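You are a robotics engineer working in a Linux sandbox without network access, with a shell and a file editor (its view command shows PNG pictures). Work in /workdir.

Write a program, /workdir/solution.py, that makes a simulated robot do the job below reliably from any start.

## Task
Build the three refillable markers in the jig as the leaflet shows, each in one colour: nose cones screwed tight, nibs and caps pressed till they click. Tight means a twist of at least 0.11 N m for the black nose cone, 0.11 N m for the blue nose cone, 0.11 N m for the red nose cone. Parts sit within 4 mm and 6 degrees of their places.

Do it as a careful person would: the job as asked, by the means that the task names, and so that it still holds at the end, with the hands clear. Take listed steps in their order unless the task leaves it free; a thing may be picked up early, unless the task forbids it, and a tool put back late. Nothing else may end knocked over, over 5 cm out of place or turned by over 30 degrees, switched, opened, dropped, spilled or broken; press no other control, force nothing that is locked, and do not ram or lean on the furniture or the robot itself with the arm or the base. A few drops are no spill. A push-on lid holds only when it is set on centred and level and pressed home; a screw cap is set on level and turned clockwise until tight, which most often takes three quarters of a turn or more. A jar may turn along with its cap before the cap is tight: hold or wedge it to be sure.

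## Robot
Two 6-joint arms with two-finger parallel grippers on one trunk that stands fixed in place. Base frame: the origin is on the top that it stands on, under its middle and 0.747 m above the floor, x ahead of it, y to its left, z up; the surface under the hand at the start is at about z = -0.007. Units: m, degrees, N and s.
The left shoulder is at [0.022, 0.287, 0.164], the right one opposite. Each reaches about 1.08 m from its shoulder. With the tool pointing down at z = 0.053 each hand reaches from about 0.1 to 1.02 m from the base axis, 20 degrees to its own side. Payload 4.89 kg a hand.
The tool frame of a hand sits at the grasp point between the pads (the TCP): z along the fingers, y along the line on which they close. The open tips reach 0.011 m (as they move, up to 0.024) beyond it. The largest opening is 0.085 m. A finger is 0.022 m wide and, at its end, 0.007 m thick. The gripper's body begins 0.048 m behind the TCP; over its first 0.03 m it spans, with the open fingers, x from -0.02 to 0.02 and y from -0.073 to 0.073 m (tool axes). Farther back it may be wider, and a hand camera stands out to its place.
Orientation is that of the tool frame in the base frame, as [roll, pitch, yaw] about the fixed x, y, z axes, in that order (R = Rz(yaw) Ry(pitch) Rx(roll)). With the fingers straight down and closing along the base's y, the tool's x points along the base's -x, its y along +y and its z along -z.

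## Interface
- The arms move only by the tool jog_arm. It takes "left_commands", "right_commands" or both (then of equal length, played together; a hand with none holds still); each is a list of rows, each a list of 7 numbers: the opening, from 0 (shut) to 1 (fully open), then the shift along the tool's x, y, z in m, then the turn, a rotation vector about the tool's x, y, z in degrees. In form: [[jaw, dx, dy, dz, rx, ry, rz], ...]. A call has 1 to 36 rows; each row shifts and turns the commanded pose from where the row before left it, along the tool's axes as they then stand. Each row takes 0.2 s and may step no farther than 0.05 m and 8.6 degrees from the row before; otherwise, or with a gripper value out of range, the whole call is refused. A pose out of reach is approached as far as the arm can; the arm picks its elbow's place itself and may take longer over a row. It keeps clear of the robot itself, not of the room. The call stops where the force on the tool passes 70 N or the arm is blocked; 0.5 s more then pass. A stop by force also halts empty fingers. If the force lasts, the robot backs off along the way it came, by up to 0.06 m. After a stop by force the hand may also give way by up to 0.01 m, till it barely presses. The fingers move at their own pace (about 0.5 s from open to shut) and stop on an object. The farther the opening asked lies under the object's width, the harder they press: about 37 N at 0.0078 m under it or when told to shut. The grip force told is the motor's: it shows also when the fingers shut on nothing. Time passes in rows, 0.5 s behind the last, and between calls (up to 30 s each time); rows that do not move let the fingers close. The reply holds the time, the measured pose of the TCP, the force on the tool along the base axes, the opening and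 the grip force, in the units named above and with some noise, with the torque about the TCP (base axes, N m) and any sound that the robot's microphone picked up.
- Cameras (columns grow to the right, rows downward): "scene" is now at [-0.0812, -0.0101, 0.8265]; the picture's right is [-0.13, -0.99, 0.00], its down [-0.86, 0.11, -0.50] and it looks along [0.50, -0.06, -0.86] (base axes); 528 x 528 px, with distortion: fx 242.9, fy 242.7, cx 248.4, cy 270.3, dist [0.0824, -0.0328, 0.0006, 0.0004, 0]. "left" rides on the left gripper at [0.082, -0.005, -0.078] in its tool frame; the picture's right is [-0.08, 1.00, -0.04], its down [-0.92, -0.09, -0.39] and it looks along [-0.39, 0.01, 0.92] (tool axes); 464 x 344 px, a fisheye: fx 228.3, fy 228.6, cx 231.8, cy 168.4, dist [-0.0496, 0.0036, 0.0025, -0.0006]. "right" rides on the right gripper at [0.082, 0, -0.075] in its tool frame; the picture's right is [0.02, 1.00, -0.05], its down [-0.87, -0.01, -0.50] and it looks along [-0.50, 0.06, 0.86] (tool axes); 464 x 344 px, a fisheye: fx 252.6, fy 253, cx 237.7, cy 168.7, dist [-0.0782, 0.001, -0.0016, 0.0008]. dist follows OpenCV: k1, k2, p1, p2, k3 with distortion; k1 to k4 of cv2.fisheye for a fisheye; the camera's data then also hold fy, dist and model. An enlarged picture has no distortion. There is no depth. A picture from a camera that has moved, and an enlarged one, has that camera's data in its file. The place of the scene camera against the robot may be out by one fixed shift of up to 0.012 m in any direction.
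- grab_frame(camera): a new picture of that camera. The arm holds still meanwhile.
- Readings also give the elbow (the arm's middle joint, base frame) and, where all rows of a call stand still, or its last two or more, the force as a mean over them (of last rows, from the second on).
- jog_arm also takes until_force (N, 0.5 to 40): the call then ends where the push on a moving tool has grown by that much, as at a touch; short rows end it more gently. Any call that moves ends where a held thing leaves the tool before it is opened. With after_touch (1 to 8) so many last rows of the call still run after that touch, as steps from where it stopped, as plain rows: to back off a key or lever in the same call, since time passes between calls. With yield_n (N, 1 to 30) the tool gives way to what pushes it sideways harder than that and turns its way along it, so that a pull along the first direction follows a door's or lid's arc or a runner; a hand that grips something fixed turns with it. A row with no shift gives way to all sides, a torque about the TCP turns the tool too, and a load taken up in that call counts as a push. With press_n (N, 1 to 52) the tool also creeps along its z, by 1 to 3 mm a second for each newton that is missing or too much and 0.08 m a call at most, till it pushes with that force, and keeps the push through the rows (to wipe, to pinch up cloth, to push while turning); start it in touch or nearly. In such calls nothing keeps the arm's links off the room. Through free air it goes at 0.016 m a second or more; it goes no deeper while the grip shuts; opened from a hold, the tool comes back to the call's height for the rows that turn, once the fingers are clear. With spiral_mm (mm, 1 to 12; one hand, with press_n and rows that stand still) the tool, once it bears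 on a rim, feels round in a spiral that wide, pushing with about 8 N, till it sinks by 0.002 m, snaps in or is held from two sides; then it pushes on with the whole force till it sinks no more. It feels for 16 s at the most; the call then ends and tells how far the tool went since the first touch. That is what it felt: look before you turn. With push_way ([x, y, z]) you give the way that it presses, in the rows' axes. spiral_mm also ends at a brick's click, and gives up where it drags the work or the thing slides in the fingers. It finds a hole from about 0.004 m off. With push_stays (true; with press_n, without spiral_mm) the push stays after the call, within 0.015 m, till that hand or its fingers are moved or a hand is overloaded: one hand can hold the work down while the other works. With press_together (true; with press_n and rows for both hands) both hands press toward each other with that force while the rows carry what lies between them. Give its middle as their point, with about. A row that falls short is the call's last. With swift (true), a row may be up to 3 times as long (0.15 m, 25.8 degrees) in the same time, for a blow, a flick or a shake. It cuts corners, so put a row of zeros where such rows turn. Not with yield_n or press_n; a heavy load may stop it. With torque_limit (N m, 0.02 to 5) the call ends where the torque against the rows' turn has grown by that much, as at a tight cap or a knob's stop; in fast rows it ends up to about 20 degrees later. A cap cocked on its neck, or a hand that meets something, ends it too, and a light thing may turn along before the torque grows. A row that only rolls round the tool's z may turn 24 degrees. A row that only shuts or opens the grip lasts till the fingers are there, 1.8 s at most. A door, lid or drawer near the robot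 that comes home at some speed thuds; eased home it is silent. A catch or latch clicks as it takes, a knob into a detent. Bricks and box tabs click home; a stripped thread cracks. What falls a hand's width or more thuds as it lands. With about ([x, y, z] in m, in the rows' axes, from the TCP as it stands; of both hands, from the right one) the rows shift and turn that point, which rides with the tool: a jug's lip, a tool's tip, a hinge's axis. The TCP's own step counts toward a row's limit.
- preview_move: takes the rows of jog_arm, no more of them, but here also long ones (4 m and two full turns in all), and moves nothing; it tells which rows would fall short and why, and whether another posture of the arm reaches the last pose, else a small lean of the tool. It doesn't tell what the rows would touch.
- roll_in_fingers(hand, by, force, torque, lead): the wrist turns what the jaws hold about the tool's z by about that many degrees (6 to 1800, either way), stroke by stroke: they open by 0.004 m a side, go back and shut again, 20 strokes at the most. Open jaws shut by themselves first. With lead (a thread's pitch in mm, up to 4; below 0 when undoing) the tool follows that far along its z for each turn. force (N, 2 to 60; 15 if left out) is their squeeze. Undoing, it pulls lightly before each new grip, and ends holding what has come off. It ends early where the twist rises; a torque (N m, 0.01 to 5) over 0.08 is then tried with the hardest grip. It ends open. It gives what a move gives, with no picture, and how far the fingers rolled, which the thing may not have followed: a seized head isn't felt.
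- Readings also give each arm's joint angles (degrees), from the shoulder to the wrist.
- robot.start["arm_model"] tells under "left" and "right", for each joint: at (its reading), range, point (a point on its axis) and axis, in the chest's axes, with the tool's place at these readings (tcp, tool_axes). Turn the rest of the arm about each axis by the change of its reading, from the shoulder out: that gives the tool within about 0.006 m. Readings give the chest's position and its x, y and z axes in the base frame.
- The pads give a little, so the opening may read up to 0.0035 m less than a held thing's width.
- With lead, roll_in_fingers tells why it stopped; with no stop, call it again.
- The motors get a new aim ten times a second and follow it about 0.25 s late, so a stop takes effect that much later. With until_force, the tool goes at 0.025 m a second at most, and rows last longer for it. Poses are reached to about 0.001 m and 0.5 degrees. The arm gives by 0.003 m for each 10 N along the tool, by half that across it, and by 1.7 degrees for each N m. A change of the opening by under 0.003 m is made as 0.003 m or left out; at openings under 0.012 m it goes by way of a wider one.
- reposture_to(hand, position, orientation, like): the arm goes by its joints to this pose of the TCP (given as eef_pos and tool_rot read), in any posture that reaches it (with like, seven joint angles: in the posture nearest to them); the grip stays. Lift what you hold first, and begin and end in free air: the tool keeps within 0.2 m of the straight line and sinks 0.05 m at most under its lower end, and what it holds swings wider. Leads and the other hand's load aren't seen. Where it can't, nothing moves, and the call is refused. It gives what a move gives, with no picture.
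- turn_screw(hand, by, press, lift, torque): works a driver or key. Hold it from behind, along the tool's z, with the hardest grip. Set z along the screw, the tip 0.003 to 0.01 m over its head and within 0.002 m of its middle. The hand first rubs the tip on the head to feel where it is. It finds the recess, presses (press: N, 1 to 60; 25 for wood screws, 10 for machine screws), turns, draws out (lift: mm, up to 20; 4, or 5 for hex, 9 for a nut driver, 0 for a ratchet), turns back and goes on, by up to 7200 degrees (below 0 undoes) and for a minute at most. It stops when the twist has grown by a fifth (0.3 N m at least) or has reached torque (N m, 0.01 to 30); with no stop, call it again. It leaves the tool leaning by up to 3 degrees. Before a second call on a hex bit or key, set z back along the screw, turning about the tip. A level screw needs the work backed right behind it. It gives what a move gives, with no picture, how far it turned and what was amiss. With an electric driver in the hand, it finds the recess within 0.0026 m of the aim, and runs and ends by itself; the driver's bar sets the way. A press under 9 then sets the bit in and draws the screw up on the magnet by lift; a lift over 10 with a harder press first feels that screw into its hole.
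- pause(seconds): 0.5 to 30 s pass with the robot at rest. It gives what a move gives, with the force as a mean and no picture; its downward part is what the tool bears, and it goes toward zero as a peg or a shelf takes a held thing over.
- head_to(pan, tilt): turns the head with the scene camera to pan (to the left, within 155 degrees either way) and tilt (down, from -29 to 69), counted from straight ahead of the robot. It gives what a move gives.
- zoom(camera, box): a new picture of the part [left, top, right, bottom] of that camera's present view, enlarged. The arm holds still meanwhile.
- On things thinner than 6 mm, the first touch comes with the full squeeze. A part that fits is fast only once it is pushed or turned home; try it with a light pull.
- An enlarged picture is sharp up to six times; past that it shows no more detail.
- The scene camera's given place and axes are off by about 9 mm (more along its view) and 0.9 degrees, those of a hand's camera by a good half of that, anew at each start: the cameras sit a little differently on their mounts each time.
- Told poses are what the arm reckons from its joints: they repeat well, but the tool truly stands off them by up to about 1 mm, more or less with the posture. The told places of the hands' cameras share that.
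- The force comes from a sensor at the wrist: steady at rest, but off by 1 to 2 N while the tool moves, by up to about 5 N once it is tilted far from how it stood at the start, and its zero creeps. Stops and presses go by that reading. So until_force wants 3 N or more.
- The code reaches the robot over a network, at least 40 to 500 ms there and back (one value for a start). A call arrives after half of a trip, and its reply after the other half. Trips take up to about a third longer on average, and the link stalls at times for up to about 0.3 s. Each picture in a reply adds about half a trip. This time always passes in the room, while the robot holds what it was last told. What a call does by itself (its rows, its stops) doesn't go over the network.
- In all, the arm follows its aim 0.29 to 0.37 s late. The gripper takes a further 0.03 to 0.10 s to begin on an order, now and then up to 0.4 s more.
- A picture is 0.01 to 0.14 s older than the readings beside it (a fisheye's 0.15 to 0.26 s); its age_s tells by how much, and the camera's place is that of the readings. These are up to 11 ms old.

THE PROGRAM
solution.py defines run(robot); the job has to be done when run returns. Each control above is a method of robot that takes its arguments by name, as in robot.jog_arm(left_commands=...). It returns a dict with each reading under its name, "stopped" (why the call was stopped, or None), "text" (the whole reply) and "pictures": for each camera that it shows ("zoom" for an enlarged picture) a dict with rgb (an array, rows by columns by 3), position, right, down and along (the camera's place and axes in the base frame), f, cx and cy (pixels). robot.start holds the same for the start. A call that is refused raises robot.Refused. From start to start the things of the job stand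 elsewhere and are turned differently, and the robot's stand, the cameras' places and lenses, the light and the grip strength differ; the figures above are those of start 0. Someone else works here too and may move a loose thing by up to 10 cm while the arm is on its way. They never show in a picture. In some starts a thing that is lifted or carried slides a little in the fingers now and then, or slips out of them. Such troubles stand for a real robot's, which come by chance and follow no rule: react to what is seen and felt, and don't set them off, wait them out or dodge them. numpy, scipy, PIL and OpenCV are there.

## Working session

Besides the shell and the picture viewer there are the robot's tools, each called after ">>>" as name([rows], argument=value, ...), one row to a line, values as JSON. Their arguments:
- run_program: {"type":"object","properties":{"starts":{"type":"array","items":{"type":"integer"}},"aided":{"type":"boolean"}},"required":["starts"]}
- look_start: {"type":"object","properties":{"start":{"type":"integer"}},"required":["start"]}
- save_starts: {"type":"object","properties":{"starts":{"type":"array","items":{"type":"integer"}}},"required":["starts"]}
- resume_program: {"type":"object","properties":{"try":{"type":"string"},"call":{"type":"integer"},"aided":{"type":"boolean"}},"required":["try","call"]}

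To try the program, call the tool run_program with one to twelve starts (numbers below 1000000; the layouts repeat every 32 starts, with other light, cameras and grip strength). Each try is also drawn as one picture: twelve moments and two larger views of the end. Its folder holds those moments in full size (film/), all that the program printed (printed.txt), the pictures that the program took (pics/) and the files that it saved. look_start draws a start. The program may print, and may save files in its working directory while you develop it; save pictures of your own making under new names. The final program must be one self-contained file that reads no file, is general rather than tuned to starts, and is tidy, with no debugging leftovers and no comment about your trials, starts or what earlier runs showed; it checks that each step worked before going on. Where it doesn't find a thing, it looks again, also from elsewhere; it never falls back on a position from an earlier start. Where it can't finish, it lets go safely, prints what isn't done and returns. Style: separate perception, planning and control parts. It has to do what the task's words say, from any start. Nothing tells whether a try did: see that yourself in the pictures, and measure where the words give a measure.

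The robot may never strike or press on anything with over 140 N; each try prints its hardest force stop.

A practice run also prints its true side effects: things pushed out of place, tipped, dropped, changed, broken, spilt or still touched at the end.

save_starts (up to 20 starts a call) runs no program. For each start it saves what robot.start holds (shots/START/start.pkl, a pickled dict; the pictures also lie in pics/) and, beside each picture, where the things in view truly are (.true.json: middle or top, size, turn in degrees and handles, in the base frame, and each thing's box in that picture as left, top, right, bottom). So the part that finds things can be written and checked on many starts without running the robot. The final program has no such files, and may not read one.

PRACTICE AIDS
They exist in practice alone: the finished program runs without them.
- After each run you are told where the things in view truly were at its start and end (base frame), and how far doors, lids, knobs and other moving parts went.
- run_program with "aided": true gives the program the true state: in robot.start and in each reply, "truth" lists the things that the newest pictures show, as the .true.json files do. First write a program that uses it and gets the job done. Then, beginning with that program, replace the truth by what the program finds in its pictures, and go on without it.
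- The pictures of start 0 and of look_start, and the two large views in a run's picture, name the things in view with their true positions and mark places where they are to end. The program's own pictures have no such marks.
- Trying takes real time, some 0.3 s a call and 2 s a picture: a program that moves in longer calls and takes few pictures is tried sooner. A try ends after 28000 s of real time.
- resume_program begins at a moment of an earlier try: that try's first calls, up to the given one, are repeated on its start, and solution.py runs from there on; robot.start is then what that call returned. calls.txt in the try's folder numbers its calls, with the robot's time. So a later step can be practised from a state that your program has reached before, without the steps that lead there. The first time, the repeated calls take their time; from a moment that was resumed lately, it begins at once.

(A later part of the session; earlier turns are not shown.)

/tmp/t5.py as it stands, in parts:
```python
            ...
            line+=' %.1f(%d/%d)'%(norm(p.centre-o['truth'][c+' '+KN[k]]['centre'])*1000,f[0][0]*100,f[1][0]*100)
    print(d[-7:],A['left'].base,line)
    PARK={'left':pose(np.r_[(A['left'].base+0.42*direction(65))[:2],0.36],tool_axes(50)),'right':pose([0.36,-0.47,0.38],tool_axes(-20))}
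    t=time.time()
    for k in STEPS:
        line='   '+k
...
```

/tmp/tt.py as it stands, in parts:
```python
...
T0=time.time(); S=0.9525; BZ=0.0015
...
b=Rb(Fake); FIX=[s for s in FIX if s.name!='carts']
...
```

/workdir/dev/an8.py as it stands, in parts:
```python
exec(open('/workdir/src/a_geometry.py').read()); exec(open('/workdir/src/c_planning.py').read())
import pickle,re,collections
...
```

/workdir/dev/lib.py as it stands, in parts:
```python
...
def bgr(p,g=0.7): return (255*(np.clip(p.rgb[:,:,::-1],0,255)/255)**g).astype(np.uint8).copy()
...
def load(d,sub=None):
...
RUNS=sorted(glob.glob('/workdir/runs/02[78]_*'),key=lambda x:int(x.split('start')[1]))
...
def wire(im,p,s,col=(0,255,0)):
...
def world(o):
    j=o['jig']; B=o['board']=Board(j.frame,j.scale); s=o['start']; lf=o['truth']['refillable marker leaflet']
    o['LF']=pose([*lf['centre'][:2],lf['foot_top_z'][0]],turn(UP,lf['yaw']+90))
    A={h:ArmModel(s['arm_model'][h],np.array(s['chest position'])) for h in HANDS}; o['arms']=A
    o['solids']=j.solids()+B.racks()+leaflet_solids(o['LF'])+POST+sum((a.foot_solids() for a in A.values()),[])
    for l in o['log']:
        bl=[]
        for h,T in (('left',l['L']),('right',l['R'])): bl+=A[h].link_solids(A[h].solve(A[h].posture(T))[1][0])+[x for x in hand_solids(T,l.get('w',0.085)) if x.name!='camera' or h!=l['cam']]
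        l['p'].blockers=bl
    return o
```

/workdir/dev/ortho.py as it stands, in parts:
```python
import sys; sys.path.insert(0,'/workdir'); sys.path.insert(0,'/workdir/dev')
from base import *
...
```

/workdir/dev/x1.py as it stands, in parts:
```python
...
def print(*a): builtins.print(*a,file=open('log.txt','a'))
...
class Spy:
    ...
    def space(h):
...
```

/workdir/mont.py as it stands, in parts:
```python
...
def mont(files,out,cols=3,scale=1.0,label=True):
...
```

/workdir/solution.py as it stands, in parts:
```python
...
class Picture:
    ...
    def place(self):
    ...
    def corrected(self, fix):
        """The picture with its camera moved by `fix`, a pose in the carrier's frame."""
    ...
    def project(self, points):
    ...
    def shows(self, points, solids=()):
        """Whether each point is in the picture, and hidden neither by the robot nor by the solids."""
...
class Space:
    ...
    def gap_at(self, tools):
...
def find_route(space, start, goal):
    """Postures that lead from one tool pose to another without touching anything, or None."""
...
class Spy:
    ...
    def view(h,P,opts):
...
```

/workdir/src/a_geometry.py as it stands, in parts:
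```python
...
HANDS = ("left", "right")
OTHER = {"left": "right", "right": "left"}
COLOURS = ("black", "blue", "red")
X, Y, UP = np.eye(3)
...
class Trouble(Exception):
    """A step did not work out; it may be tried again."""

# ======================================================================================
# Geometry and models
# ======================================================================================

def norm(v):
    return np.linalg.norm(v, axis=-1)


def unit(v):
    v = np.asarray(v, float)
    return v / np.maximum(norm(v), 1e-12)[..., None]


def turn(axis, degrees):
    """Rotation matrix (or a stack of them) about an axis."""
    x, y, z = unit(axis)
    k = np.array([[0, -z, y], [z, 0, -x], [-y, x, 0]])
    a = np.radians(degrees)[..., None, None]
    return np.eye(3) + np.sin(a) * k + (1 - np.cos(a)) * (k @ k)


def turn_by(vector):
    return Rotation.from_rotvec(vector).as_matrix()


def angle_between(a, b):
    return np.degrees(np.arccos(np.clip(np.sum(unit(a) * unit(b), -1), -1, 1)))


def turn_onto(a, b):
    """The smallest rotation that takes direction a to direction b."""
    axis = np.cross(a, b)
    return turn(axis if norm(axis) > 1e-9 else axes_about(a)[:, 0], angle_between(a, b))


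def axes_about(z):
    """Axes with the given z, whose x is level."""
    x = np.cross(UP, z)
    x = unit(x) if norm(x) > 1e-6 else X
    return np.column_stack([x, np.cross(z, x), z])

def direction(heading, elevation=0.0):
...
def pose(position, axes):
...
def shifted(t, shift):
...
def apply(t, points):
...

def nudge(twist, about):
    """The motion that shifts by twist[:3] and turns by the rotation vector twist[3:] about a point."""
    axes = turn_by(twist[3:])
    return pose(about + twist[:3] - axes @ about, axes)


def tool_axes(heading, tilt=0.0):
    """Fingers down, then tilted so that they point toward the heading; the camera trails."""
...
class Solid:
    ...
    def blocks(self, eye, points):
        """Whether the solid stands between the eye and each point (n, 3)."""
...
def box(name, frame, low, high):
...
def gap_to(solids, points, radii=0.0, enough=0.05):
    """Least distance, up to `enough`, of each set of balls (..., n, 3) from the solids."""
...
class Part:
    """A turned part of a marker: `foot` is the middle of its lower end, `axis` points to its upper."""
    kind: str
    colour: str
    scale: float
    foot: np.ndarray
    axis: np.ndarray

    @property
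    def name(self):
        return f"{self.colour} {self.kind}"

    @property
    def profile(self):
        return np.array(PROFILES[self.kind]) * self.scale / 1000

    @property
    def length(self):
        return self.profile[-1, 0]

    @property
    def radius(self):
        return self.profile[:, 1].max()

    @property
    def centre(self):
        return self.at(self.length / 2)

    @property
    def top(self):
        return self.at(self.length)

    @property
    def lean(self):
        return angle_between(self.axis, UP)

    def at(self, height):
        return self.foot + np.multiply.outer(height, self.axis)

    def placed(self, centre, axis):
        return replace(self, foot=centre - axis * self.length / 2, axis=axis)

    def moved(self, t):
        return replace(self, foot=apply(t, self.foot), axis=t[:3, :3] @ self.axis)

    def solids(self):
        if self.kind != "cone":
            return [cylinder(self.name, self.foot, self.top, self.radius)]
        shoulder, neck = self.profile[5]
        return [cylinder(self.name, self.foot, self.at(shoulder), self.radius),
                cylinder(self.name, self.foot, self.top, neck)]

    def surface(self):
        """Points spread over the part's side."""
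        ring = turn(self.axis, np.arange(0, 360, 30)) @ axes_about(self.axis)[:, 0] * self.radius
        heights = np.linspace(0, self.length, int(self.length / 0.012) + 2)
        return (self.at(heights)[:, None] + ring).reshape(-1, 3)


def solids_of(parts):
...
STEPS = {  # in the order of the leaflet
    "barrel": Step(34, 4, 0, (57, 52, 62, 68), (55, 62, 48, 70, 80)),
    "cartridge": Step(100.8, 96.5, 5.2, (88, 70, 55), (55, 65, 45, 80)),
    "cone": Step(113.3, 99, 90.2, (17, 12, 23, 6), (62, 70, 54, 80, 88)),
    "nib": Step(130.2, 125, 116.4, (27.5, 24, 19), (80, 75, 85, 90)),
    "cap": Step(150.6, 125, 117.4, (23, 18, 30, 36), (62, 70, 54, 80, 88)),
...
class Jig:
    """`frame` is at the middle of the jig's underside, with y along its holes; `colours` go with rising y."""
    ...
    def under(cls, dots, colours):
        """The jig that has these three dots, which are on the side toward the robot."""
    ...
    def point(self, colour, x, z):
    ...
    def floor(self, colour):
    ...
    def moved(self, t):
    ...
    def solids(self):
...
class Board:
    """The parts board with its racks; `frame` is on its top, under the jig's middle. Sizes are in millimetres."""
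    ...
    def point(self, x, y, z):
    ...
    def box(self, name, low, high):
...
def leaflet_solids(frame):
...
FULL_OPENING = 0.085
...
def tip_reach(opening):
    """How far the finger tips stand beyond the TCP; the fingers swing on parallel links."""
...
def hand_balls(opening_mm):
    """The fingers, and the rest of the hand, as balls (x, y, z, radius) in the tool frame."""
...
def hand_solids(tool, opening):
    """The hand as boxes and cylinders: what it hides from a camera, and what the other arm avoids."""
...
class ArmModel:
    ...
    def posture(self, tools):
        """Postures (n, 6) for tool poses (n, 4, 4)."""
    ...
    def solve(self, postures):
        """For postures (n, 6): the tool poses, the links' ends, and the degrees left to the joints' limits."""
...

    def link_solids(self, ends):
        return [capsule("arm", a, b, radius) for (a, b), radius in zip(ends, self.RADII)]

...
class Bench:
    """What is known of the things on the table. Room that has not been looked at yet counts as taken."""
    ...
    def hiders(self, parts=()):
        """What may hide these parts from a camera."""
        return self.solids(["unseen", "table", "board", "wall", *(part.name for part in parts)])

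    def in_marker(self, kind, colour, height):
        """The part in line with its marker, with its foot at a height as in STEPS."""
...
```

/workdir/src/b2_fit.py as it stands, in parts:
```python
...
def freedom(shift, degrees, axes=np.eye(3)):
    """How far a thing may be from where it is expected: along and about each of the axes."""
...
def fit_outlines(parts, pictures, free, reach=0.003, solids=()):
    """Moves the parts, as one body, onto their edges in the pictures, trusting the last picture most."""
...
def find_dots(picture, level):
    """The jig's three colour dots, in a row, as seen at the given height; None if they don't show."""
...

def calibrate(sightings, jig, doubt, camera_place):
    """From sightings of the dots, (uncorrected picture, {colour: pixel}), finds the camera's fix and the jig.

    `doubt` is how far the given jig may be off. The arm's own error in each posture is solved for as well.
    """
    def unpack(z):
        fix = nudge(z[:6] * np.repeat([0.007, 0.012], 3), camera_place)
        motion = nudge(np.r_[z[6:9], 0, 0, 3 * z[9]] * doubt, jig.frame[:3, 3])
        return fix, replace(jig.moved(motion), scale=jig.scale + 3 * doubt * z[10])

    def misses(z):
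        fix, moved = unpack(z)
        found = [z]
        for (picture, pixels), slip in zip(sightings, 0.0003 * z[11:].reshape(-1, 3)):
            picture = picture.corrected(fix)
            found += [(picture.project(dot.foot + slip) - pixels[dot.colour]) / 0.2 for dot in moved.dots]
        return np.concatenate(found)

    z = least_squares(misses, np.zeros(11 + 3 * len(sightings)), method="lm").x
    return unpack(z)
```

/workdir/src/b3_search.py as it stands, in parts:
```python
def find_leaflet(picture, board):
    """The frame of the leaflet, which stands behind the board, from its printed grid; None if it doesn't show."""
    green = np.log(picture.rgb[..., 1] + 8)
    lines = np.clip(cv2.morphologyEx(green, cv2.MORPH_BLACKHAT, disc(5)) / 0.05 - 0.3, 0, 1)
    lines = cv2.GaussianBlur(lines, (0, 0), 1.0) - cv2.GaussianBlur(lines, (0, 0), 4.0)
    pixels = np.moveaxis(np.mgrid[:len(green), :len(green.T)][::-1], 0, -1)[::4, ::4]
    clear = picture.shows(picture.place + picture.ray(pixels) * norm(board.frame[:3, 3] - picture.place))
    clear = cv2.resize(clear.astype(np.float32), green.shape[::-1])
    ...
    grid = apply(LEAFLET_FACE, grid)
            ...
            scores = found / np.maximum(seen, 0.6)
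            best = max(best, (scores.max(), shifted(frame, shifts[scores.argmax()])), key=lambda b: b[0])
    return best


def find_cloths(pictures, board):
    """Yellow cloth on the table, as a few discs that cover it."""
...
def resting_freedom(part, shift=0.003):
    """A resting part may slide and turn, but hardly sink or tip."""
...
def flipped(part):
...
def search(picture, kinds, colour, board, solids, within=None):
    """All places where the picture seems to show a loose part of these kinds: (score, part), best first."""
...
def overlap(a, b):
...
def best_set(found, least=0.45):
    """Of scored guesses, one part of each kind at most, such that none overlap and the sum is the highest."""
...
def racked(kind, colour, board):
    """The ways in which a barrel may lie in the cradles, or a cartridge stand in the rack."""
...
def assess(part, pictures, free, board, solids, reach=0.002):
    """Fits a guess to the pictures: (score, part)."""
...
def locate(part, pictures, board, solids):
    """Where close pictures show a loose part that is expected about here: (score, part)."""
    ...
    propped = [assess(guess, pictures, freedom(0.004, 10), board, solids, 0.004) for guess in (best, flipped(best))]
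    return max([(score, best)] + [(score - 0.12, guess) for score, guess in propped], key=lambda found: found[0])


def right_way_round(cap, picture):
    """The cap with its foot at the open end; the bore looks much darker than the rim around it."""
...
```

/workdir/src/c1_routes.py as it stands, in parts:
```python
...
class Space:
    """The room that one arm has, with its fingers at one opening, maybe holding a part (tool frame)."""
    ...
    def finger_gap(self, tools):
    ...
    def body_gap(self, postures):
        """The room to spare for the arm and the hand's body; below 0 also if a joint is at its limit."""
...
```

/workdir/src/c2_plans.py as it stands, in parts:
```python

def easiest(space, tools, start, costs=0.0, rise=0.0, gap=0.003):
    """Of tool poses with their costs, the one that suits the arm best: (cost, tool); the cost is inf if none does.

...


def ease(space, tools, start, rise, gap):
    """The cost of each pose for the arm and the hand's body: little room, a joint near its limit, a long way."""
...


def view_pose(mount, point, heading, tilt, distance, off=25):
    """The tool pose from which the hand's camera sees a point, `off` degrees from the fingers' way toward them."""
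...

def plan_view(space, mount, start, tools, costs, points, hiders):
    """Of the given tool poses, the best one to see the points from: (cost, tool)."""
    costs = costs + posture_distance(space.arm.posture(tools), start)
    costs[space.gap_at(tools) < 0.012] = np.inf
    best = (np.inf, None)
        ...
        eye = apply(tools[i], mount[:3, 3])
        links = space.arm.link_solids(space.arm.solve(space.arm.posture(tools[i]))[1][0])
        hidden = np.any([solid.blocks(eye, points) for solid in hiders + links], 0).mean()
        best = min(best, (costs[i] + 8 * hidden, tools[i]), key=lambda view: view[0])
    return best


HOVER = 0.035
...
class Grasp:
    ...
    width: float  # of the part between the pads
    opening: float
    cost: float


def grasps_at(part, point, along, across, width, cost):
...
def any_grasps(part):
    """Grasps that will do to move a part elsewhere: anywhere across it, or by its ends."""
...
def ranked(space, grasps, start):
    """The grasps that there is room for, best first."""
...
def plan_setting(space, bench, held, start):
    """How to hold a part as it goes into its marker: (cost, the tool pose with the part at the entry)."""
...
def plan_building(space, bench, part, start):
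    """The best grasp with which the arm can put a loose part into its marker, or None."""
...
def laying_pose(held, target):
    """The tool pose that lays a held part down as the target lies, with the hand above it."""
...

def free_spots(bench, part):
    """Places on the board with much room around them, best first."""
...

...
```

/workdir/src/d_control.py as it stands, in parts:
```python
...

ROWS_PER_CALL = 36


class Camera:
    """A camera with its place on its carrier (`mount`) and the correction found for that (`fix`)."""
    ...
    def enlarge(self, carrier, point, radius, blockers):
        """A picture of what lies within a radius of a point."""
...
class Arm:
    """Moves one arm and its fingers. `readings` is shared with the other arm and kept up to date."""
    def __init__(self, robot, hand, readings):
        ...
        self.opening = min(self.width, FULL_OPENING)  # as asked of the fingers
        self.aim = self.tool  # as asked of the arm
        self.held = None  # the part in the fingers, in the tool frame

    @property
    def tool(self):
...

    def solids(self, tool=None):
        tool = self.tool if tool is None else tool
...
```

```bash
cd /workdir && python3 - <<'E'
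s=open('src/c2_plans.py').read()
a=s.index('def free_spots')
s=s[:a]+'''def free_places(bench, part):
    """Places to lay a part down, best first: empty cradles, then open ground. Each comes as the ways to lie there."""
    others = solids_of(other for other in bench.loose.values() if other.name != part.name)
    if part.kind == "barrel":
        yield [way for way in racked(part.kind, part.colour, bench.board) if gap_to(others, way.surface()) > 0.01]
    spots = np.array([bench.board.point(x, y, 0) for x in range(-140, 101, 20) for y in range(-340, 341, 20)])
    room = gap_to(bench.hiders([part]), spots[:, None] + UP * 0.01, enough=part.length / 2 + 0.04) - part.length / 2
    costs = norm(spots - part.centre) + 0.5 * norm(spots - bench.jig.frame[:3, 3]) - 15 * room
    costs[room < 0.012] = np.inf
    for _ in range(6):
        if costs.min() < np.inf:
            spot = spots[costs.argmin()]
            costs[norm(spots - spot) < 0.07] = np.inf
            yield [part.placed(spot + UP * part.radius, direction(heading)) for heading in range(0, 360, 30)]


def plan_moving(space, bench, part, start, judge):
    """The best way to lay a part down in a better place, or None. `judge` gives the cost of going on from there."""
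    grasps, best = ranked(space, any_grasps(part), start), None
    for grasp in grasps[::max(1, len(grasps) // 4)]:
        held, room = part.moved(np.linalg.inv(grasp.tool)), replace(space, opening=grasp.opening)
        for targets in filter(None, free_places(bench, part)):
            tools = np.array([laying_pose(held, target) for target in targets])
            costs = grasp.cost + ease(room, tools, space.arm.posture(grasp.tool), HOVER, 0.004)
            costs[room.finger_gap(tools) < -0.0005] = np.inf
            for i in np.argsort(costs):
                least = np.inf if best is None else best.cost
                cost = costs[i] + judge(targets[i]) if costs[i] < least else np.inf
                if cost < least:
                    best = replace(grasp, cost=cost, lay_at=tools[i])
            if best is not None and best.cost < grasp.cost + 3.5:
                break
        if best is not None:
            break
    return best
'''
s=s.replace('''    opening: float
    cost: float
''','''    opening: float
    cost: float
    lay_at: np.ndarray = None  # where the tool lays the part down, if it is only to be moved
''')
open('src/c2_plans.py','w').write(s)
s=open('/tmp/t5.py').read()
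a=s.index("    for k in STEPS:")
s=s[:a].replace("    print(d[-7:],A['left'].base,line)\n","")+'''    line=d[-7:]
    for k in STEPS:
        for c in COLOURS:
            p=b.loose[c+' '+k]; SP={}
            for h in HANDS:
                T=PARK[OTHER[h]]; a=A[OTHER[h]]; oth=[replace(x,skin=x.skin+0.02) for x in a.link_solids(a.solve(a.posture(T))[1][0])+hand_solids(T,0.085)]
                SP[h]=Space(A[h],b.solids([p.name])+oth,0.085)
            q=lambda h,p:A[h].posture(pose(p.centre+UP*0.1,tool_axes(0)))[0]
            J=lambda t:min([g.cost for g in (plan_building(SP[h],b,t,q(h,t)) for h in HANDS) if g],default=np.inf)
            j=J(p)
            if j>4:
                line+=' | %s %.1f'%(p.name,j)
                for h in HANDS:
                    m=plan_moving(SP[h],b,p,q(h,p),J); line+=' '+h[0]+('%.1f w%.0f m%.0f d%.0f'%(m.cost,m.width*1000,(m.opening-m.width)*500,1000*norm((m.lay_at-m.tool)[:3,3])) if m else 'NONE')
            del b.loose[p.name]; b.markers[c].append(b.in_marker(k,c,STEPS[k].seat))
    print(line,'   %.1fs'%(time.time()-t))
'''
open('/tmp/t5.py','w').write(s)
E
python3 /tmp/t5.py
```

```text
_start1 | black barrel inf l1.5 w25 m6 d261 r2.4 w25 m6 d258 | black nib inf lNONE r3.9 w32 m6 d106 | black cap 4.1 l1.5 w27 m6 d41 r1.5 w27 m6 d41    23.3s
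_start2 | blue barrel inf l2.0 w26 m6 d64 r3.4 w26 m6 d60 | red barrel inf l2.0 w26 m6 d127 rNONE | black nib inf l1.9 w33 m6 d77 r2.4 w33 m6 d77 | blue nib inf l2.8 w10 m3 d25 r2.6 w33 m6 d26 | red nib inf l2.3 w10 m6 d27 r2.3 w10 m6 d27 | blue cap inf l2.5 w27 m6 d41 r2.4 w27 m6 d41    28.7s
_start4 | red cone 4.1 lNONE r3.5 w37 m6 d131 | blue nib inf l1.6 w9 m6 d15 r1.6 w9 m6 d15    15.2s
_start5 | black cone inf lNONE r4.3 w39 m6 d215    10.3s
_start6 | black cone 5.3 l1.5 w30 m6 d271 r2.7 w30 m6 d216 | black nib inf l1.6 w10 m3 d42 r1.6 w10 m3 d42    17.8s
start11 | black cone inf l6.6 w28 m2 d197 r5.1 w28 m6 d175 | blue cone inf l2.6 w38 m6 d187 r2.5 w38 m6 d187 | red nib inf l2.6 w32 m6 d124 r4.2 w32 m6 d171    27.2s
start13 | black cone inf l4.3 w28 m6 d238 r2.7 w28 m6 d238 | blue nib 4.6 lNONE r3.5 w9 m6 d10    12.1s
start19 | blue cone inf l4.4 w39 m6 d63 r4.2 w39 m6 d63 | red nib inf l2.4 w10 m6 d103 r2.8 w10 m3 d99    14.9s
start22 | red barrel inf l4.1 w25 m6 d59 rNONE    6.9s
start27 | blue barrel inf l2.2 w25 m6 d125 rNONE | black nib inf l2.0 w10 m4 d74 r4.3 w10 m4 d82 | blue nib 4.1 lNONE r6.6 w10 m2 d61 | black cap inf lNONE rNONE    12.6s
```

```bash
cd /workdir && cat > /tmp/t6.py <<'E'
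import sys; sys.path.insert(0,'/workdir/dev')
from lib import *
CL=pickle.load(open('/tmp/close.pkl','rb'))
d=RUNS[-1]; o=world(load(d)); A=o['arms']; b=Bench(A.values()); b.jig=o['jig']; B=b.board=o['board']; b.unseen=[]; b.leaflet=leaflet_solids(o['LF'])
b.cloths=find_cloths([l['p'] for l in o['log'] if l['tag']=='survey'],B)
p=Part('cap','black',B.scale,*CL[d,'black','cap']); print(p.centre,p.axis)
ims=[]
for l in o['log']:
    if l['tag']=='black broad cap':
        im=bgr(l['p']); [wire(im,l['p'],s) for s in b.solids() if s.name not in('table','wall')]; ims.append(im)
mont(ims,'v/a.png',2,1)
print([(s.name,round(1000*gap_to([s],p.surface()))) for s in b.solids() if gap_to([s],p.surface())<0.04])
G=any_grasps(p)
for h in HANDS:
    sp=Space(A[h],b.solids(),0.04); T=np.array([g.tool for g in G]); bg=sp.body_gap(sp.arm.posture(T)); fg=np.array([replace(sp,opening=g.opening).finger_gap(g.tool)[0] for g in G]); print(h,(bg>0).sum(),(fg>0).sum(),np.minimum(bg,fg).max(),fg.max())
E
python3 /tmp/t6.py
```

```text
[ 0.2647 -0.4464  0.005 ] [-0.9641 -0.2655  0.0024]
[('cloth', 0), ('cloth', 35), ('cloth', 5), ('cloth', 12), ('table', 0)]
left 24 24 0.006160720086407029 0.006160720086407029
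right 0 24 -0.015575578273886066 0.006160720086407029
```

View /workdir/v/a.png

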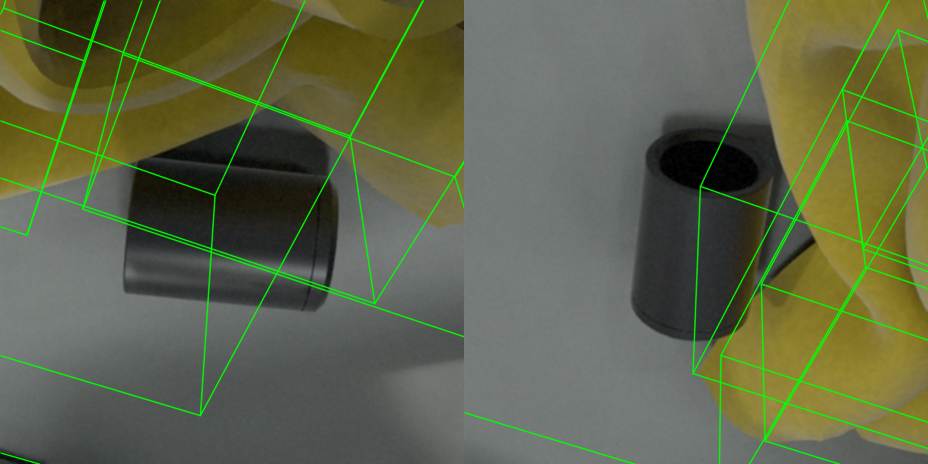

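```bash
cd /workdir && python3 - <<'E'
s=open('src/d_control.py').read()
s=s.replace('''        self.aim = self.tool  # as asked of the arm
        self.held = None  # the part in the fingers, in the tool frame
''','''        self.held = None  # the part in the fingers, in the tool frame
        self.clicks = 0  # heard while this arm moved
''')
a=s.index("    def solids(self, tool=None)")
s=s[:a]+'''    @property
    def squeezes(self):
        """Whether there is something between the fingers that stops them."""
        return self.width > self.opening + 0.001 and self.readings[f"{self.hand}_finger_force"] > 5

    def solids(self, tool=None):
        tool = self.tool if tool is None else tool
        return self.model.link_solids(tool) + hand_solids(tool, min(self.width, FULL_OPENING))

    def jog(self, steps, **options):
        """Plays steps (shift and turn along the tool's axes); tells why they ended early, as the options ask."""
        rows = [[float(v) for v in (self.opening / FULL_OPENING, *step)] for step in steps]
        for first in range(0, len(rows), ROWS_PER_CALL):
            reply = self.robot.jog_arm(**{f"{self.hand}_commands": rows[first:first + ROWS_PER_CALL]}, **options)
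            self.readings.update(reply)
            self.clicks += any(sound in str(reply.get("heard")) for sound in ("snap", "click"))
            stopped = reply["stopped"]
            if stopped and (not options or "left the tool" in stopped or "its limit" in stopped):
                raise Trouble(stopped)
            if stopped:
                return stopped
        return ""

    def follow(self, tools):
        moves = [np.linalg.inv(a) @ b for a, b in zip([self.tool, *tools], tools)]
        self.jog([(*m[:3, 3], *Rotation.from_matrix(m[:3, :3]).as_rotvec(degrees=True)) for m in moves])

    def travel(self, route):
        """Follows a route of postures as fast as the rows allow, easing into its end."""
        postures = [route[0]]
        for a, b in zip(route, route[1:]):
            fine = self.model.solve(np.linspace(a, b, 41))[0]
            turned = Rotation.from_matrix(fine[:-1, :3, :3].transpose(0, 2, 1) @ fine[1:, :3, :3]).magnitude()
            count = int(np.ceil(max(norm((b - a)[:3]) / 0.035, 40 * np.degrees(turned.max()) / 7.5) - 1e-6))
            postures += list(np.linspace(a, b, count + 1)[1:]) + [b] * (count > 0)
        last = postures[max(len(postures) - 3, 0)]
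        postures = postures[1:-2] + [last + share * (route[-1] - last) for share in (0.75, 1, 1, 1)]
        self.follow(list(self.model.solve(np.array(postures))[0]))

    def settle(self, tool):
        """Takes out the small error with which the arm has reached a pose."""
        for _ in range(3):
            shift, degrees = distance_between(self.tool, tool)
            if shift > 0.015 or degrees > 5:
                raise Trouble(f"the {self.hand} hand did not get to its place")
            if shift > 0.0003 or degrees > 0.3:
                self.follow([tool, tool])

    def rise(self, height, step=0.01, **options):
        count = int(np.clip(np.ceil(abs(height) / step), 1, ROWS_PER_CALL))
        return self.jog([(*self.tool[2, :3] * height / count, 0, 0, 0)] * count, **options)

    def lower(self, depth, force, step=0.002):
        """Goes straight down; tells whether it met that force on the way."""
        return depth > 0 and bool(self.rise(-depth, step, until_force=force))

    def bear_down(self, force, rows, **options):
        return self.jog([STILL] * rows, press_n=force, push_way=[-float(v) for v in self.tool[2, :3]], **options)

    def unload(self, free_force):
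        """Rises just so far that the tool no longer presses; `free_force` is what it read in free air."""
        for _ in range(4):
            push = self.force[2] - free_force[2]
            if push > 2.5:
                self.jog([(*self.tool[2, :3] * push * GIVE, 0, 0, 0), STILL])

    def set_fingers(self, opening):
        self.opening = float(np.clip(opening, 0, FULL_OPENING))
        self.jog([STILL, STILL])


class Cell:
    """Both arms at the bench. One works at a time; the other waits at its side."""
    PARKS = {"left": pose((0.24, 0.78, 0.4), tool_axes(50)), "right": pose((0.36, -0.47, 0.5), tool_axes(-20))}

    def __init__(self, robot):
        readings = dict(robot.start)
        self.robot = robot
        self.arms = {hand: Arm(robot, hand, readings) for hand in HANDS}
        self.bench = Bench([arm.model for arm in self.arms.values()])

    def parked(self, arm):
        return distance_between(arm.tool, self.PARKS[arm.hand])[0] < 0.02

    def space(self, arm, without=(), other_parked=True):
        other = self.arms[OTHER[arm.hand]]
        solids = [replace(solid, skin=solid.skin + (0.02 if solid.name == "arm" else 0.04))
                  for solid in other.solids(self.PARKS[other.hand] if other_parked else None)]
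        return Space(arm.model, self.bench.solids(without) + solids, min(arm.width, FULL_OPENING), arm.held)

    def _move(self, arm, tool, opening):
        space = self.space(arm, other_parked=False)
        route = find_route(replace(space, opening=max(space.opening, opening)), arm.tool, tool)
        if route is None and opening < space.opening and arm.held is None:
            arm.set_fingers(opening)
            space = self.space(arm, other_parked=False)
        if route is not None:
            arm.opening = opening
        route = route or find_route(space, arm.tool, tool)
        if route is None:
            raise Trouble(f"no free way for the {arm.hand} arm")
        arm.travel(route)
        shift, degrees = distance_between(arm.tool, tool)
        if shift > 0.015 or degrees > 5:
            raise Trouble(f"the {arm.hand} hand did not get to its place")
        if arm.opening != opening:
            arm.set_fingers(opening)

    def park(self, arm):
        if not self.parked(arm):
            self._move(arm, self.PARKS[arm.hand], FULL_OPENING)

    def go(self, arm, tool, opening=None):
        """Takes the tool to a pose, clear of everything known; empty fingers go to the opening on the way."""
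        self.park(self.arms[OTHER[arm.hand]])
        self._move(arm, tool, arm.opening if opening is None else opening)

    def clear_the_view(self):
        for arm in self.arms.values():
            arm.rise(max(0.4 - arm.tool[2, 3], 0), 0.03)
        for arm in self.arms.values():
            self.park(arm)

    def blockers(self):
        return [solid for arm in self.arms.values() for solid in arm.solids() if solid.name != "camera"]

    def picture(self, arm, point, radius):
        return arm.camera.enlarge(arm.tool, point, radius, self.blockers())
'''
s=s.replace('''            if shift > 0.015 or degrees > 5:
                raise Trouble(f"the {self.hand} hand did not get to its place")
            if shift > 0.0003''','''            if shift > 0.0003''')
s=s.replace("ROWS_PER_CALL = 36\n","ROWS_PER_CALL = 36\nSTILL = (0, 0, 0, 0, 0, 0)\nGIVE = 0.00033  # metres that the arm gives for each newton\n")
open('src/d_control.py','w').write(s)

s=open('src/a_geometry.py').read()
s=s.replace('''    def link_solids(self, ends):
        return''','''    def link_solids(self, tool):
        ends = self.solve(self.posture(tool))[1][0]
        return''')
s=s.replace('''def nudge(''','''def distance_between(a, b):
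    """How far two poses are apart, and by how many degrees they differ."""
    return norm(a[:3, 3] - b[:3, 3]), np.degrees(Rotation.from_matrix(a[:3, :3].T @ b[:3, :3]).magnitude())


def nudge(''')
s=s.replace('["unseen", "table", "board", "wall", *','["unseen", "table", "board", "wall", "cloth", *')
open('src/a_geometry.py','w').write(s)
s=open('dev/lib.py').read().replace("A[h].link_solids(A[h].solve(A[h].posture(T))[1][0])","A[h].link_solids(T)"); open('dev/lib.py','w').write(s)

s=open('src/c2_plans.py').read()
a=s.index('def easiest'); b=s.index('def ease(')
s=s[:a]+s[b:]
s=s.replace('''        links = space.arm.link_solids(space.arm.solve(space.arm.posture(tools[i]))[1][0])
        hidden = np.any([solid.blocks(eye, points) for solid in hiders + links], 0).mean()
''','''        own = space.arm.link_solids(tools[i]) + [s for s in hand_solids(tools[i], space.opening) if s.name == "finger"]
        own += [] if space.held is None else space.held.moved(tools[i]).solids()
        hidden = np.any([solid.blocks(eye, points) for solid in hiders + own], 0).mean()
''')
s=s.replace("room = gap_to(bench.hiders([part]), spots[:, None] + UP * 0.01, enough=part.length / 2 + 0.04) - part.length / 2",
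"room = gap_to(bench.hiders([part]) + bench.cloths, spots[:, None] + UP * 0.01, part.length / 2, 0.04)")
s+='''

def brought_to(tool, held, target):
    """The pose nearest to `tool` with which the held part is where the target is."""
    axes = turn_onto(held.moved(tool).axis, target.axis) @ tool[:3, :3]
    return pose(target.foot - axes @ held.foot, axes)
'''
open('src/c2_plans.py','w').write(s)

s=open('src/b3_search.py').read()
s=s.replace('''key=lambda b: b[0])
    return best
''','''key=lambda b: b[0])
    return best[1] if best[0] > 0.16 else None
''')
s=s.replace('''    return max([(score, best)] + [(score - 0.12, guess) for score, guess in propped], key=lambda found: found[0])
''','''    score, best = max([(score, best)] + [(score - 0.12, guess) for score, guess in propped], key=lambda found: found[0])
    return score, flipped(best) if best.kind == "cartridge" and best.axis[2] < 0 else best
''')
open('src/b3_search.py','w').write(s)

open('src/e1_scout.py','w').write('''

# ======================================================================================
# The job
# ======================================================================================

# Views of the jig that tell how a hand's camera sits: heading (inward), tilt and distance.
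CALIBRATION_VIEWS = [(20, 0, 0.33), (-60, 15, 0.17), (-30, -20, 0.2), (60, 25, 0.17), (90, -20, 0.2),
                     (0, 30, 0.17), (140, 0, 0.2), (30, 0, 0.24)]
# Strips across the board (its y in millimetres) in which parts are looked for first, and the strips beside them.
STRIPS = {"right": (-130, -370), "left": (90, 290)}
OUTER_STRIPS = (-580, 520)


class Scout:
    """Takes the cameras to where they are needed, and keeps the bench up to date."""

    def __init__(self, cell):
        self.cell, self.bench = cell, cell.bench
        self.last_seen = {}  # where each lost part was, by name
        self.dead_ends = []  # guesses that a closer look did not bear out

    def arms_for(self, point):
        """Both arms, first the one that is nearer to the point or at work already."""
        return sorted(self.cell.arms.values(), key=lambda arm: norm(point - arm.model.base) + 0.3 * self.cell.parked(arm))

    def take_view(self, arms, points, views, hiders=(), prefer=None):
        """Takes a camera to the best of the views (cost, heading, tilt, distance) of the points; returns its arm.

        `prefer` gives a further cost for each direction from the points to the camera.
        """
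        middle, best = points.mean(0), (np.inf, None, None)
        for arm in arms:
            mount = arm.camera.mount
            tools = np.array([view_pose(mount, middle, *view[1:], 25 if view[3] < 0.3 else 15) for view in views])
            costs = np.array([view[0] for view in views], float) + 0.8 * (arm is not arms[0])
            if prefer is not None:
                costs += prefer(unit((tools @ mount)[:, :3, 3] - middle))
            cost, tool = plan_view(self.cell.space(arm), mount, arm.posture, tools, costs, points, list(hiders))
            best = min(best, (cost, arm, tool), key=lambda view: view[0])
            if best[0] < 1.5:
                break
        cost, arm, tool = best
        if arm is None:
            raise Trouble("no camera gets to see the place")
        self.cell.go(arm, tool, FULL_OPENING)
        return arm

    def look_closely(self, points, radius, hiders, prefer):
        views = [(4 * (distance - 0.17), heading, tilt, distance) for heading in range(0, 360, 20)
                 for tilt in (35, 20, 5, -15) for distance in (0.17, 0.22, 0.29)]
        arm = self.take_view(self.arms_for(points.mean(0)), points, views, hiders + self.bench.cloths, prefer)
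        return self.cell.picture(arm, points.mean(0), radius)

    def look_over(self, point, arms=None):
        """Two pictures from high above that show a strip of the table, from front to back."""
        views = [(3 * abs(np.cos(np.radians(heading))) + abs(tilt) / 30, heading, tilt, 0.45)
                 for heading in range(0, 360, 15) for tilt in (0, -15, 15, -30)]
        arm = self.take_view(arms or self.arms_for(point), point[None], views)
        return [self.cell.picture(arm, point + side * arm.tool[:3, 1], 0.17) for side in (-0.125, 0.125)]

    def set_jig(self, jig):
        self.bench.jig, self.bench.board = jig, Board(jig.frame, jig.scale)

    def find_jig(self):
        """Finds the jig roughly, with the head's camera or else a hand's, and the leaflet that stands behind it."""
        cell, still = self.cell, np.eye(4)
        head = Camera(cell.robot, "scene", cell.robot.head_to(pan=-8, tilt=60)["pictures"]["scene"], still)
        aims = np.array([(0.35, -0.03, 0.04), (0.35, -0.18, 0.04), (0.35, 0.12, 0.04), (0.5, -0.03, 0.04)])
        pictures = itertools.chain((head.enlarge(still, aim, radius, []) for radius in (0.24, 0.17) for aim in aims),
                                   (picture for aim in aims for picture in self.look_over(aim)))
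        dots = next(filter(None, (find_dots(picture, Jig.HEIGHT) for picture in pictures)), None)
        if dots is None:
            raise Trouble("the jig is nowhere to be seen")
        self.set_jig(Jig.under([dot.foot for dot in dots], [dot.colour for dot in dots]))
        board = self.bench.board
        self.bench.leaflet = [board.box("leaflet", (130, -110, 0), (400, 520, 300))]
        self.bench.unseen.append(board.box("unseen", (32, 168, 0), (66, 342, 115)))
        return [head.enlarge(still, aim, radius, cell.blockers()) for aim, radius in
                ((dots[1].foot, 0.17), (board.point(130, 220, 100), 0.33))]

    def calibrate_hand(self, arm, doubt):
        """Looks at the jig from several sides, which tells both how the camera sits and where the jig is."""
        camera, rough, sightings = arm.camera, self.bench.jig, []
        for heading, tilt, distance in CALIBRATION_VIEWS:
            views = [(abs(off) / 30 + 2 * (1 - share) + 20 * more, heading * (1 if arm.hand == "right" else -1) + off,
                      tilt * share, distance + more) for off in range(-30, 31, 15) for share in (1, 0.5, 0) for more in (0, 0.04)]
            middle = self.bench.jig.dots[1].foot
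            try:
                self.take_view([arm], middle[None], views)
            except Trouble:
                continue
            picture = self.cell.picture(arm, middle, 0.115)
            dots = find_dots(picture, middle[2])
            if dots:
                sightings.append(sighting(picture, dots, camera.fix))
                camera.fix, jig = calibrate(sightings, rough, doubt, camera.told_mount[:3, 3])
                self.set_jig(jig)
            if len(sightings) == 5:
                return
        if len(sightings) < 3:
            raise Trouble(f"the {arm.hand} hand's camera does not see the jig")

    def place_leaflet(self, of_jig, of_leaflet):
        dots = find_dots(of_jig, self.bench.jig.dots[1].foot[2])
        if dots:
            fix = calibrate([sighting(of_jig, dots, np.eye(4))], self.bench.jig, 1e-5, of_jig.place)[0]
            of_leaflet = of_leaflet.corrected(fix)
        frame = find_leaflet(of_leaflet, self.bench.board)
        if frame is not None:
            self.bench.leaflet = [replace(solid, skin=0.002 if dots else 0.015) for solid in leaflet_solids(frame)]

    def survey(self):
        """Finds the jig, the leaflet, the duster and as many of the parts as show from above."""
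        bench, pictures = self.bench, []
        from_head = self.find_jig()
        for hand, doubt in (("right", 0.02), ("left", 0.001)):
            arm = self.cell.arms[hand]
            self.calibrate_hand(arm, doubt)
            self.place_leaflet(*from_head)
            pictures += [picture for y in STRIPS[hand] for picture in self.look_over(bench.board.point(20, y, 0), [arm])]
        bench.cloths = find_cloths(pictures, bench.board)
        for kinds in (("barrel", "cartridge"), ("cone", "cap", "nib")):
            for colour in COLOURS:
                bench.loose.update({part.name: part for part in best_set(self.leads(pictures, kinds, colour))})
        bench.unseen = []

    def leads(self, pictures, kinds, colour):
        """Where the pictures seem to show parts of these kinds, other than at known parts: (score, part), best first."""
        board, hiders = self.bench.board, self.bench.hiders()
        ways = [way for kind in kinds for way in racked(kind, colour, board)]
        found = [assess(way, [picture], resting_freedom(way), board, hiders, 0.004)
                 for way in ways for picture in pictures if picture.shows(way.centre)]
        found = [(score + 0.3, part) for score, part in found if score > 0.3]
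        kinds = [kind for kind in kinds if not any(part.kind == kind and score > 0.75 for score, part in found)]
        found += [lead for picture in pictures if kinds for lead in search(picture, kinds, colour, board, hiders)]
        taken = [*self.bench.loose.values(), *itertools.chain(*self.bench.markers.values())]
        return sorted((lead for lead in found if not any(overlap(lead[1], part) for part in taken)), key=lambda f: -f[0])

    def inspect(self, part):
        """Looks at a loose part from two sides: (the part as it lies, the pictures), or None if it isn't there."""
        board, hiders, pictures = self.bench.board, self.bench.hiders([part]), []
        facing = lambda picture: abs(unit(picture.place - part.centre) @ part.axis)

        def prefer(ways):
            costs = 0.5 * (ways[:, 2] < 0.6) + sum(apart(ways, picture.place - part.centre) for picture in pictures)
            end_wanted = part.kind == "cap" and not any(facing(picture) > 0.45 for picture in pictures)
            return costs + end_wanted * 6 * np.clip(0.55 - np.abs(ways @ part.axis), 0, 1)

        for least in (0.25, 0.33):
            points = part.surface()
            pictures.append(self.look_closely(points[points[:, 2] > part.centre[2] - 0.003], 0.025 + part.length / 2, hiders, prefer))
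            score, part = locate(part, pictures, board, hiders)
            if score < least:
                return None
        twin = {"cone": "cap", "cap": "cone"}.get(part.kind)
        if twin and locate(replace(part, kind=twin), pictures, board, hiders)[0] > score + 0.05:
            return None
        return right_way_round(part, max(pictures, key=facing)) if part.kind == "cap" else part, pictures

    def lose(self, name, place):
        self.bench.loose.pop(name, None)
        self.last_seen[name] = np.r_[place[:2], self.bench.board.frame[2, 3]]

    def find(self, kind, colour):
        """Finds a loose part, where it was or else wherever it has got to: (part, close pictures of it)."""
        bench, name = self.bench, f"{colour} {kind}"
        for guess in self.guesses(kind, colour):
            bench.loose[name] = guess
            found = self.inspect(guess)
            if found:
                bench.loose[name] = found[0]
                return found
            self.dead_ends.append(bench.loose.pop(name))
        self.dead_ends = []
        raise Trouble(f"the {name} is nowhere to be seen")

    def guesses(self, kind, colour):
        bench, name = self.bench, f"{colour} {kind}"
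        if name in bench.loose:
            known = bench.loose[name]
            self.lose(name, known.centre)
            yield known
        near = self.last_seen.get(name, bench.board.frame[:3, 3])
        strips = [bench.board.point(20, y, 0) for y in (*STRIPS["right"], *STRIPS["left"], *OUTER_STRIPS)]
        strips.sort(key=lambda point: norm(point - near))
        for point in [near, *strips, *(point + off for off in ([-0.14, 0.1, 0], [0.12, -0.06, 0]) for point in strips)]:
            try:
                pictures = self.look_over(point)
            except Trouble:
                continue
            for score, guess in self.leads(pictures, [kind], colour):
                if score > 0.45 and not any(end.name == name and overlap(end, guess) for end in self.dead_ends):
                    yield guess

    def confirm(self, arm, part, pictures):
        """A last look at a part from just above it; returns how it lies against what was thought."""
        board, hiders = self.bench.board, self.bench.hiders([part])
        picture = self.cell.picture(arm, part.centre, 0.015 + part.length / 2)
        free = freedom((0.0015, 0.0015, 0.0005), (0.5, 0.5, 2))
        motion = fit_outlines([part], pictures + [picture], free, 0.002, hiders).motion
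        if assess(part.moved(motion), [picture], free / 10, board, hiders, 0.0005)[0] < 0.22:
            raise Trouble(f"the {part.name} is no longer where it was")
        return motion

    def see_held(self, arm):
        """Notes how the part sits in the fingers now; returns how far it has slid."""
        part = arm.held.moved(arm.tool)
        picture = self.cell.picture(arm, part.centre, 0.012 + part.length / 2)
        score, seen = fit_held(part, picture, arm.tool, self.bench.board, self.bench.hiders())
        if not arm.squeezes or score < 0.2:
            raise Trouble(f"the {part.name} does not sit well in the fingers")
        arm.held = seen.moved(np.linalg.inv(arm.tool))
        return max(norm(seen.foot - part.foot), norm(seen.top - part.top))

    def landmarks(self, colour):
        """What the next part of a marker is lined up with, and points on it that a camera should see."""
        marker = self.bench.markers[colour]
        if not marker:
            return self.bench.jig.dots, np.vstack([dot.surface() for dot in self.bench.jig.dots if dot.colour == colour]) + UP * 0.001
        points = marker[-1].surface()
        return marker, points[points[:, 2] > marker[-1].top[2] - 0.03]

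    def see_target(self, arm, colour):
        """Looks past the held part at the place where it is to go, and notes where that is."""
        bench, (parts, points) = self.bench, self.landmarks(colour)
        picture = self.cell.picture(arm, points.mean(0), 0.045)
        hiders = bench.hiders(parts) + arm.held.moved(arm.tool).solids()
        fit = fit_outlines(parts, [picture], freedom((0.0008, 0.0008, 0.0003), 0), 0.002, hiders)
        if fit.match > 0.25 and bench.markers[colour]:
            bench.markers[colour] = [part.moved(fit.motion) for part in parts]
        elif fit.match > 0.25:
            bench.jig = bench.jig.moved(fit.motion)

    def see_marker(self, colour):
        """Looks at a marker from two sides and notes where it stands; tells whether its last part is on it."""
        bench, (parts, points), pictures = self.bench, self.landmarks(colour), []
        hiders, middle = bench.hiders(parts), points.mean(0)
        prefer = lambda ways: 3 * np.abs(ways[:, 2] - 0.55) + sum(apart(ways, p.place - middle) for p in pictures)
        for _ in range(2):
            pictures.append(self.look_closely(points, 0.055, hiders, prefer))
        motion = fit_outlines(parts, pictures, freedom((0.0015, 0.0015, 0.0005), (0.5, 0.5, 0)), 0.003, hiders).motion
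        *below, last = bench.markers[colour] = [part.moved(motion) for part in parts]
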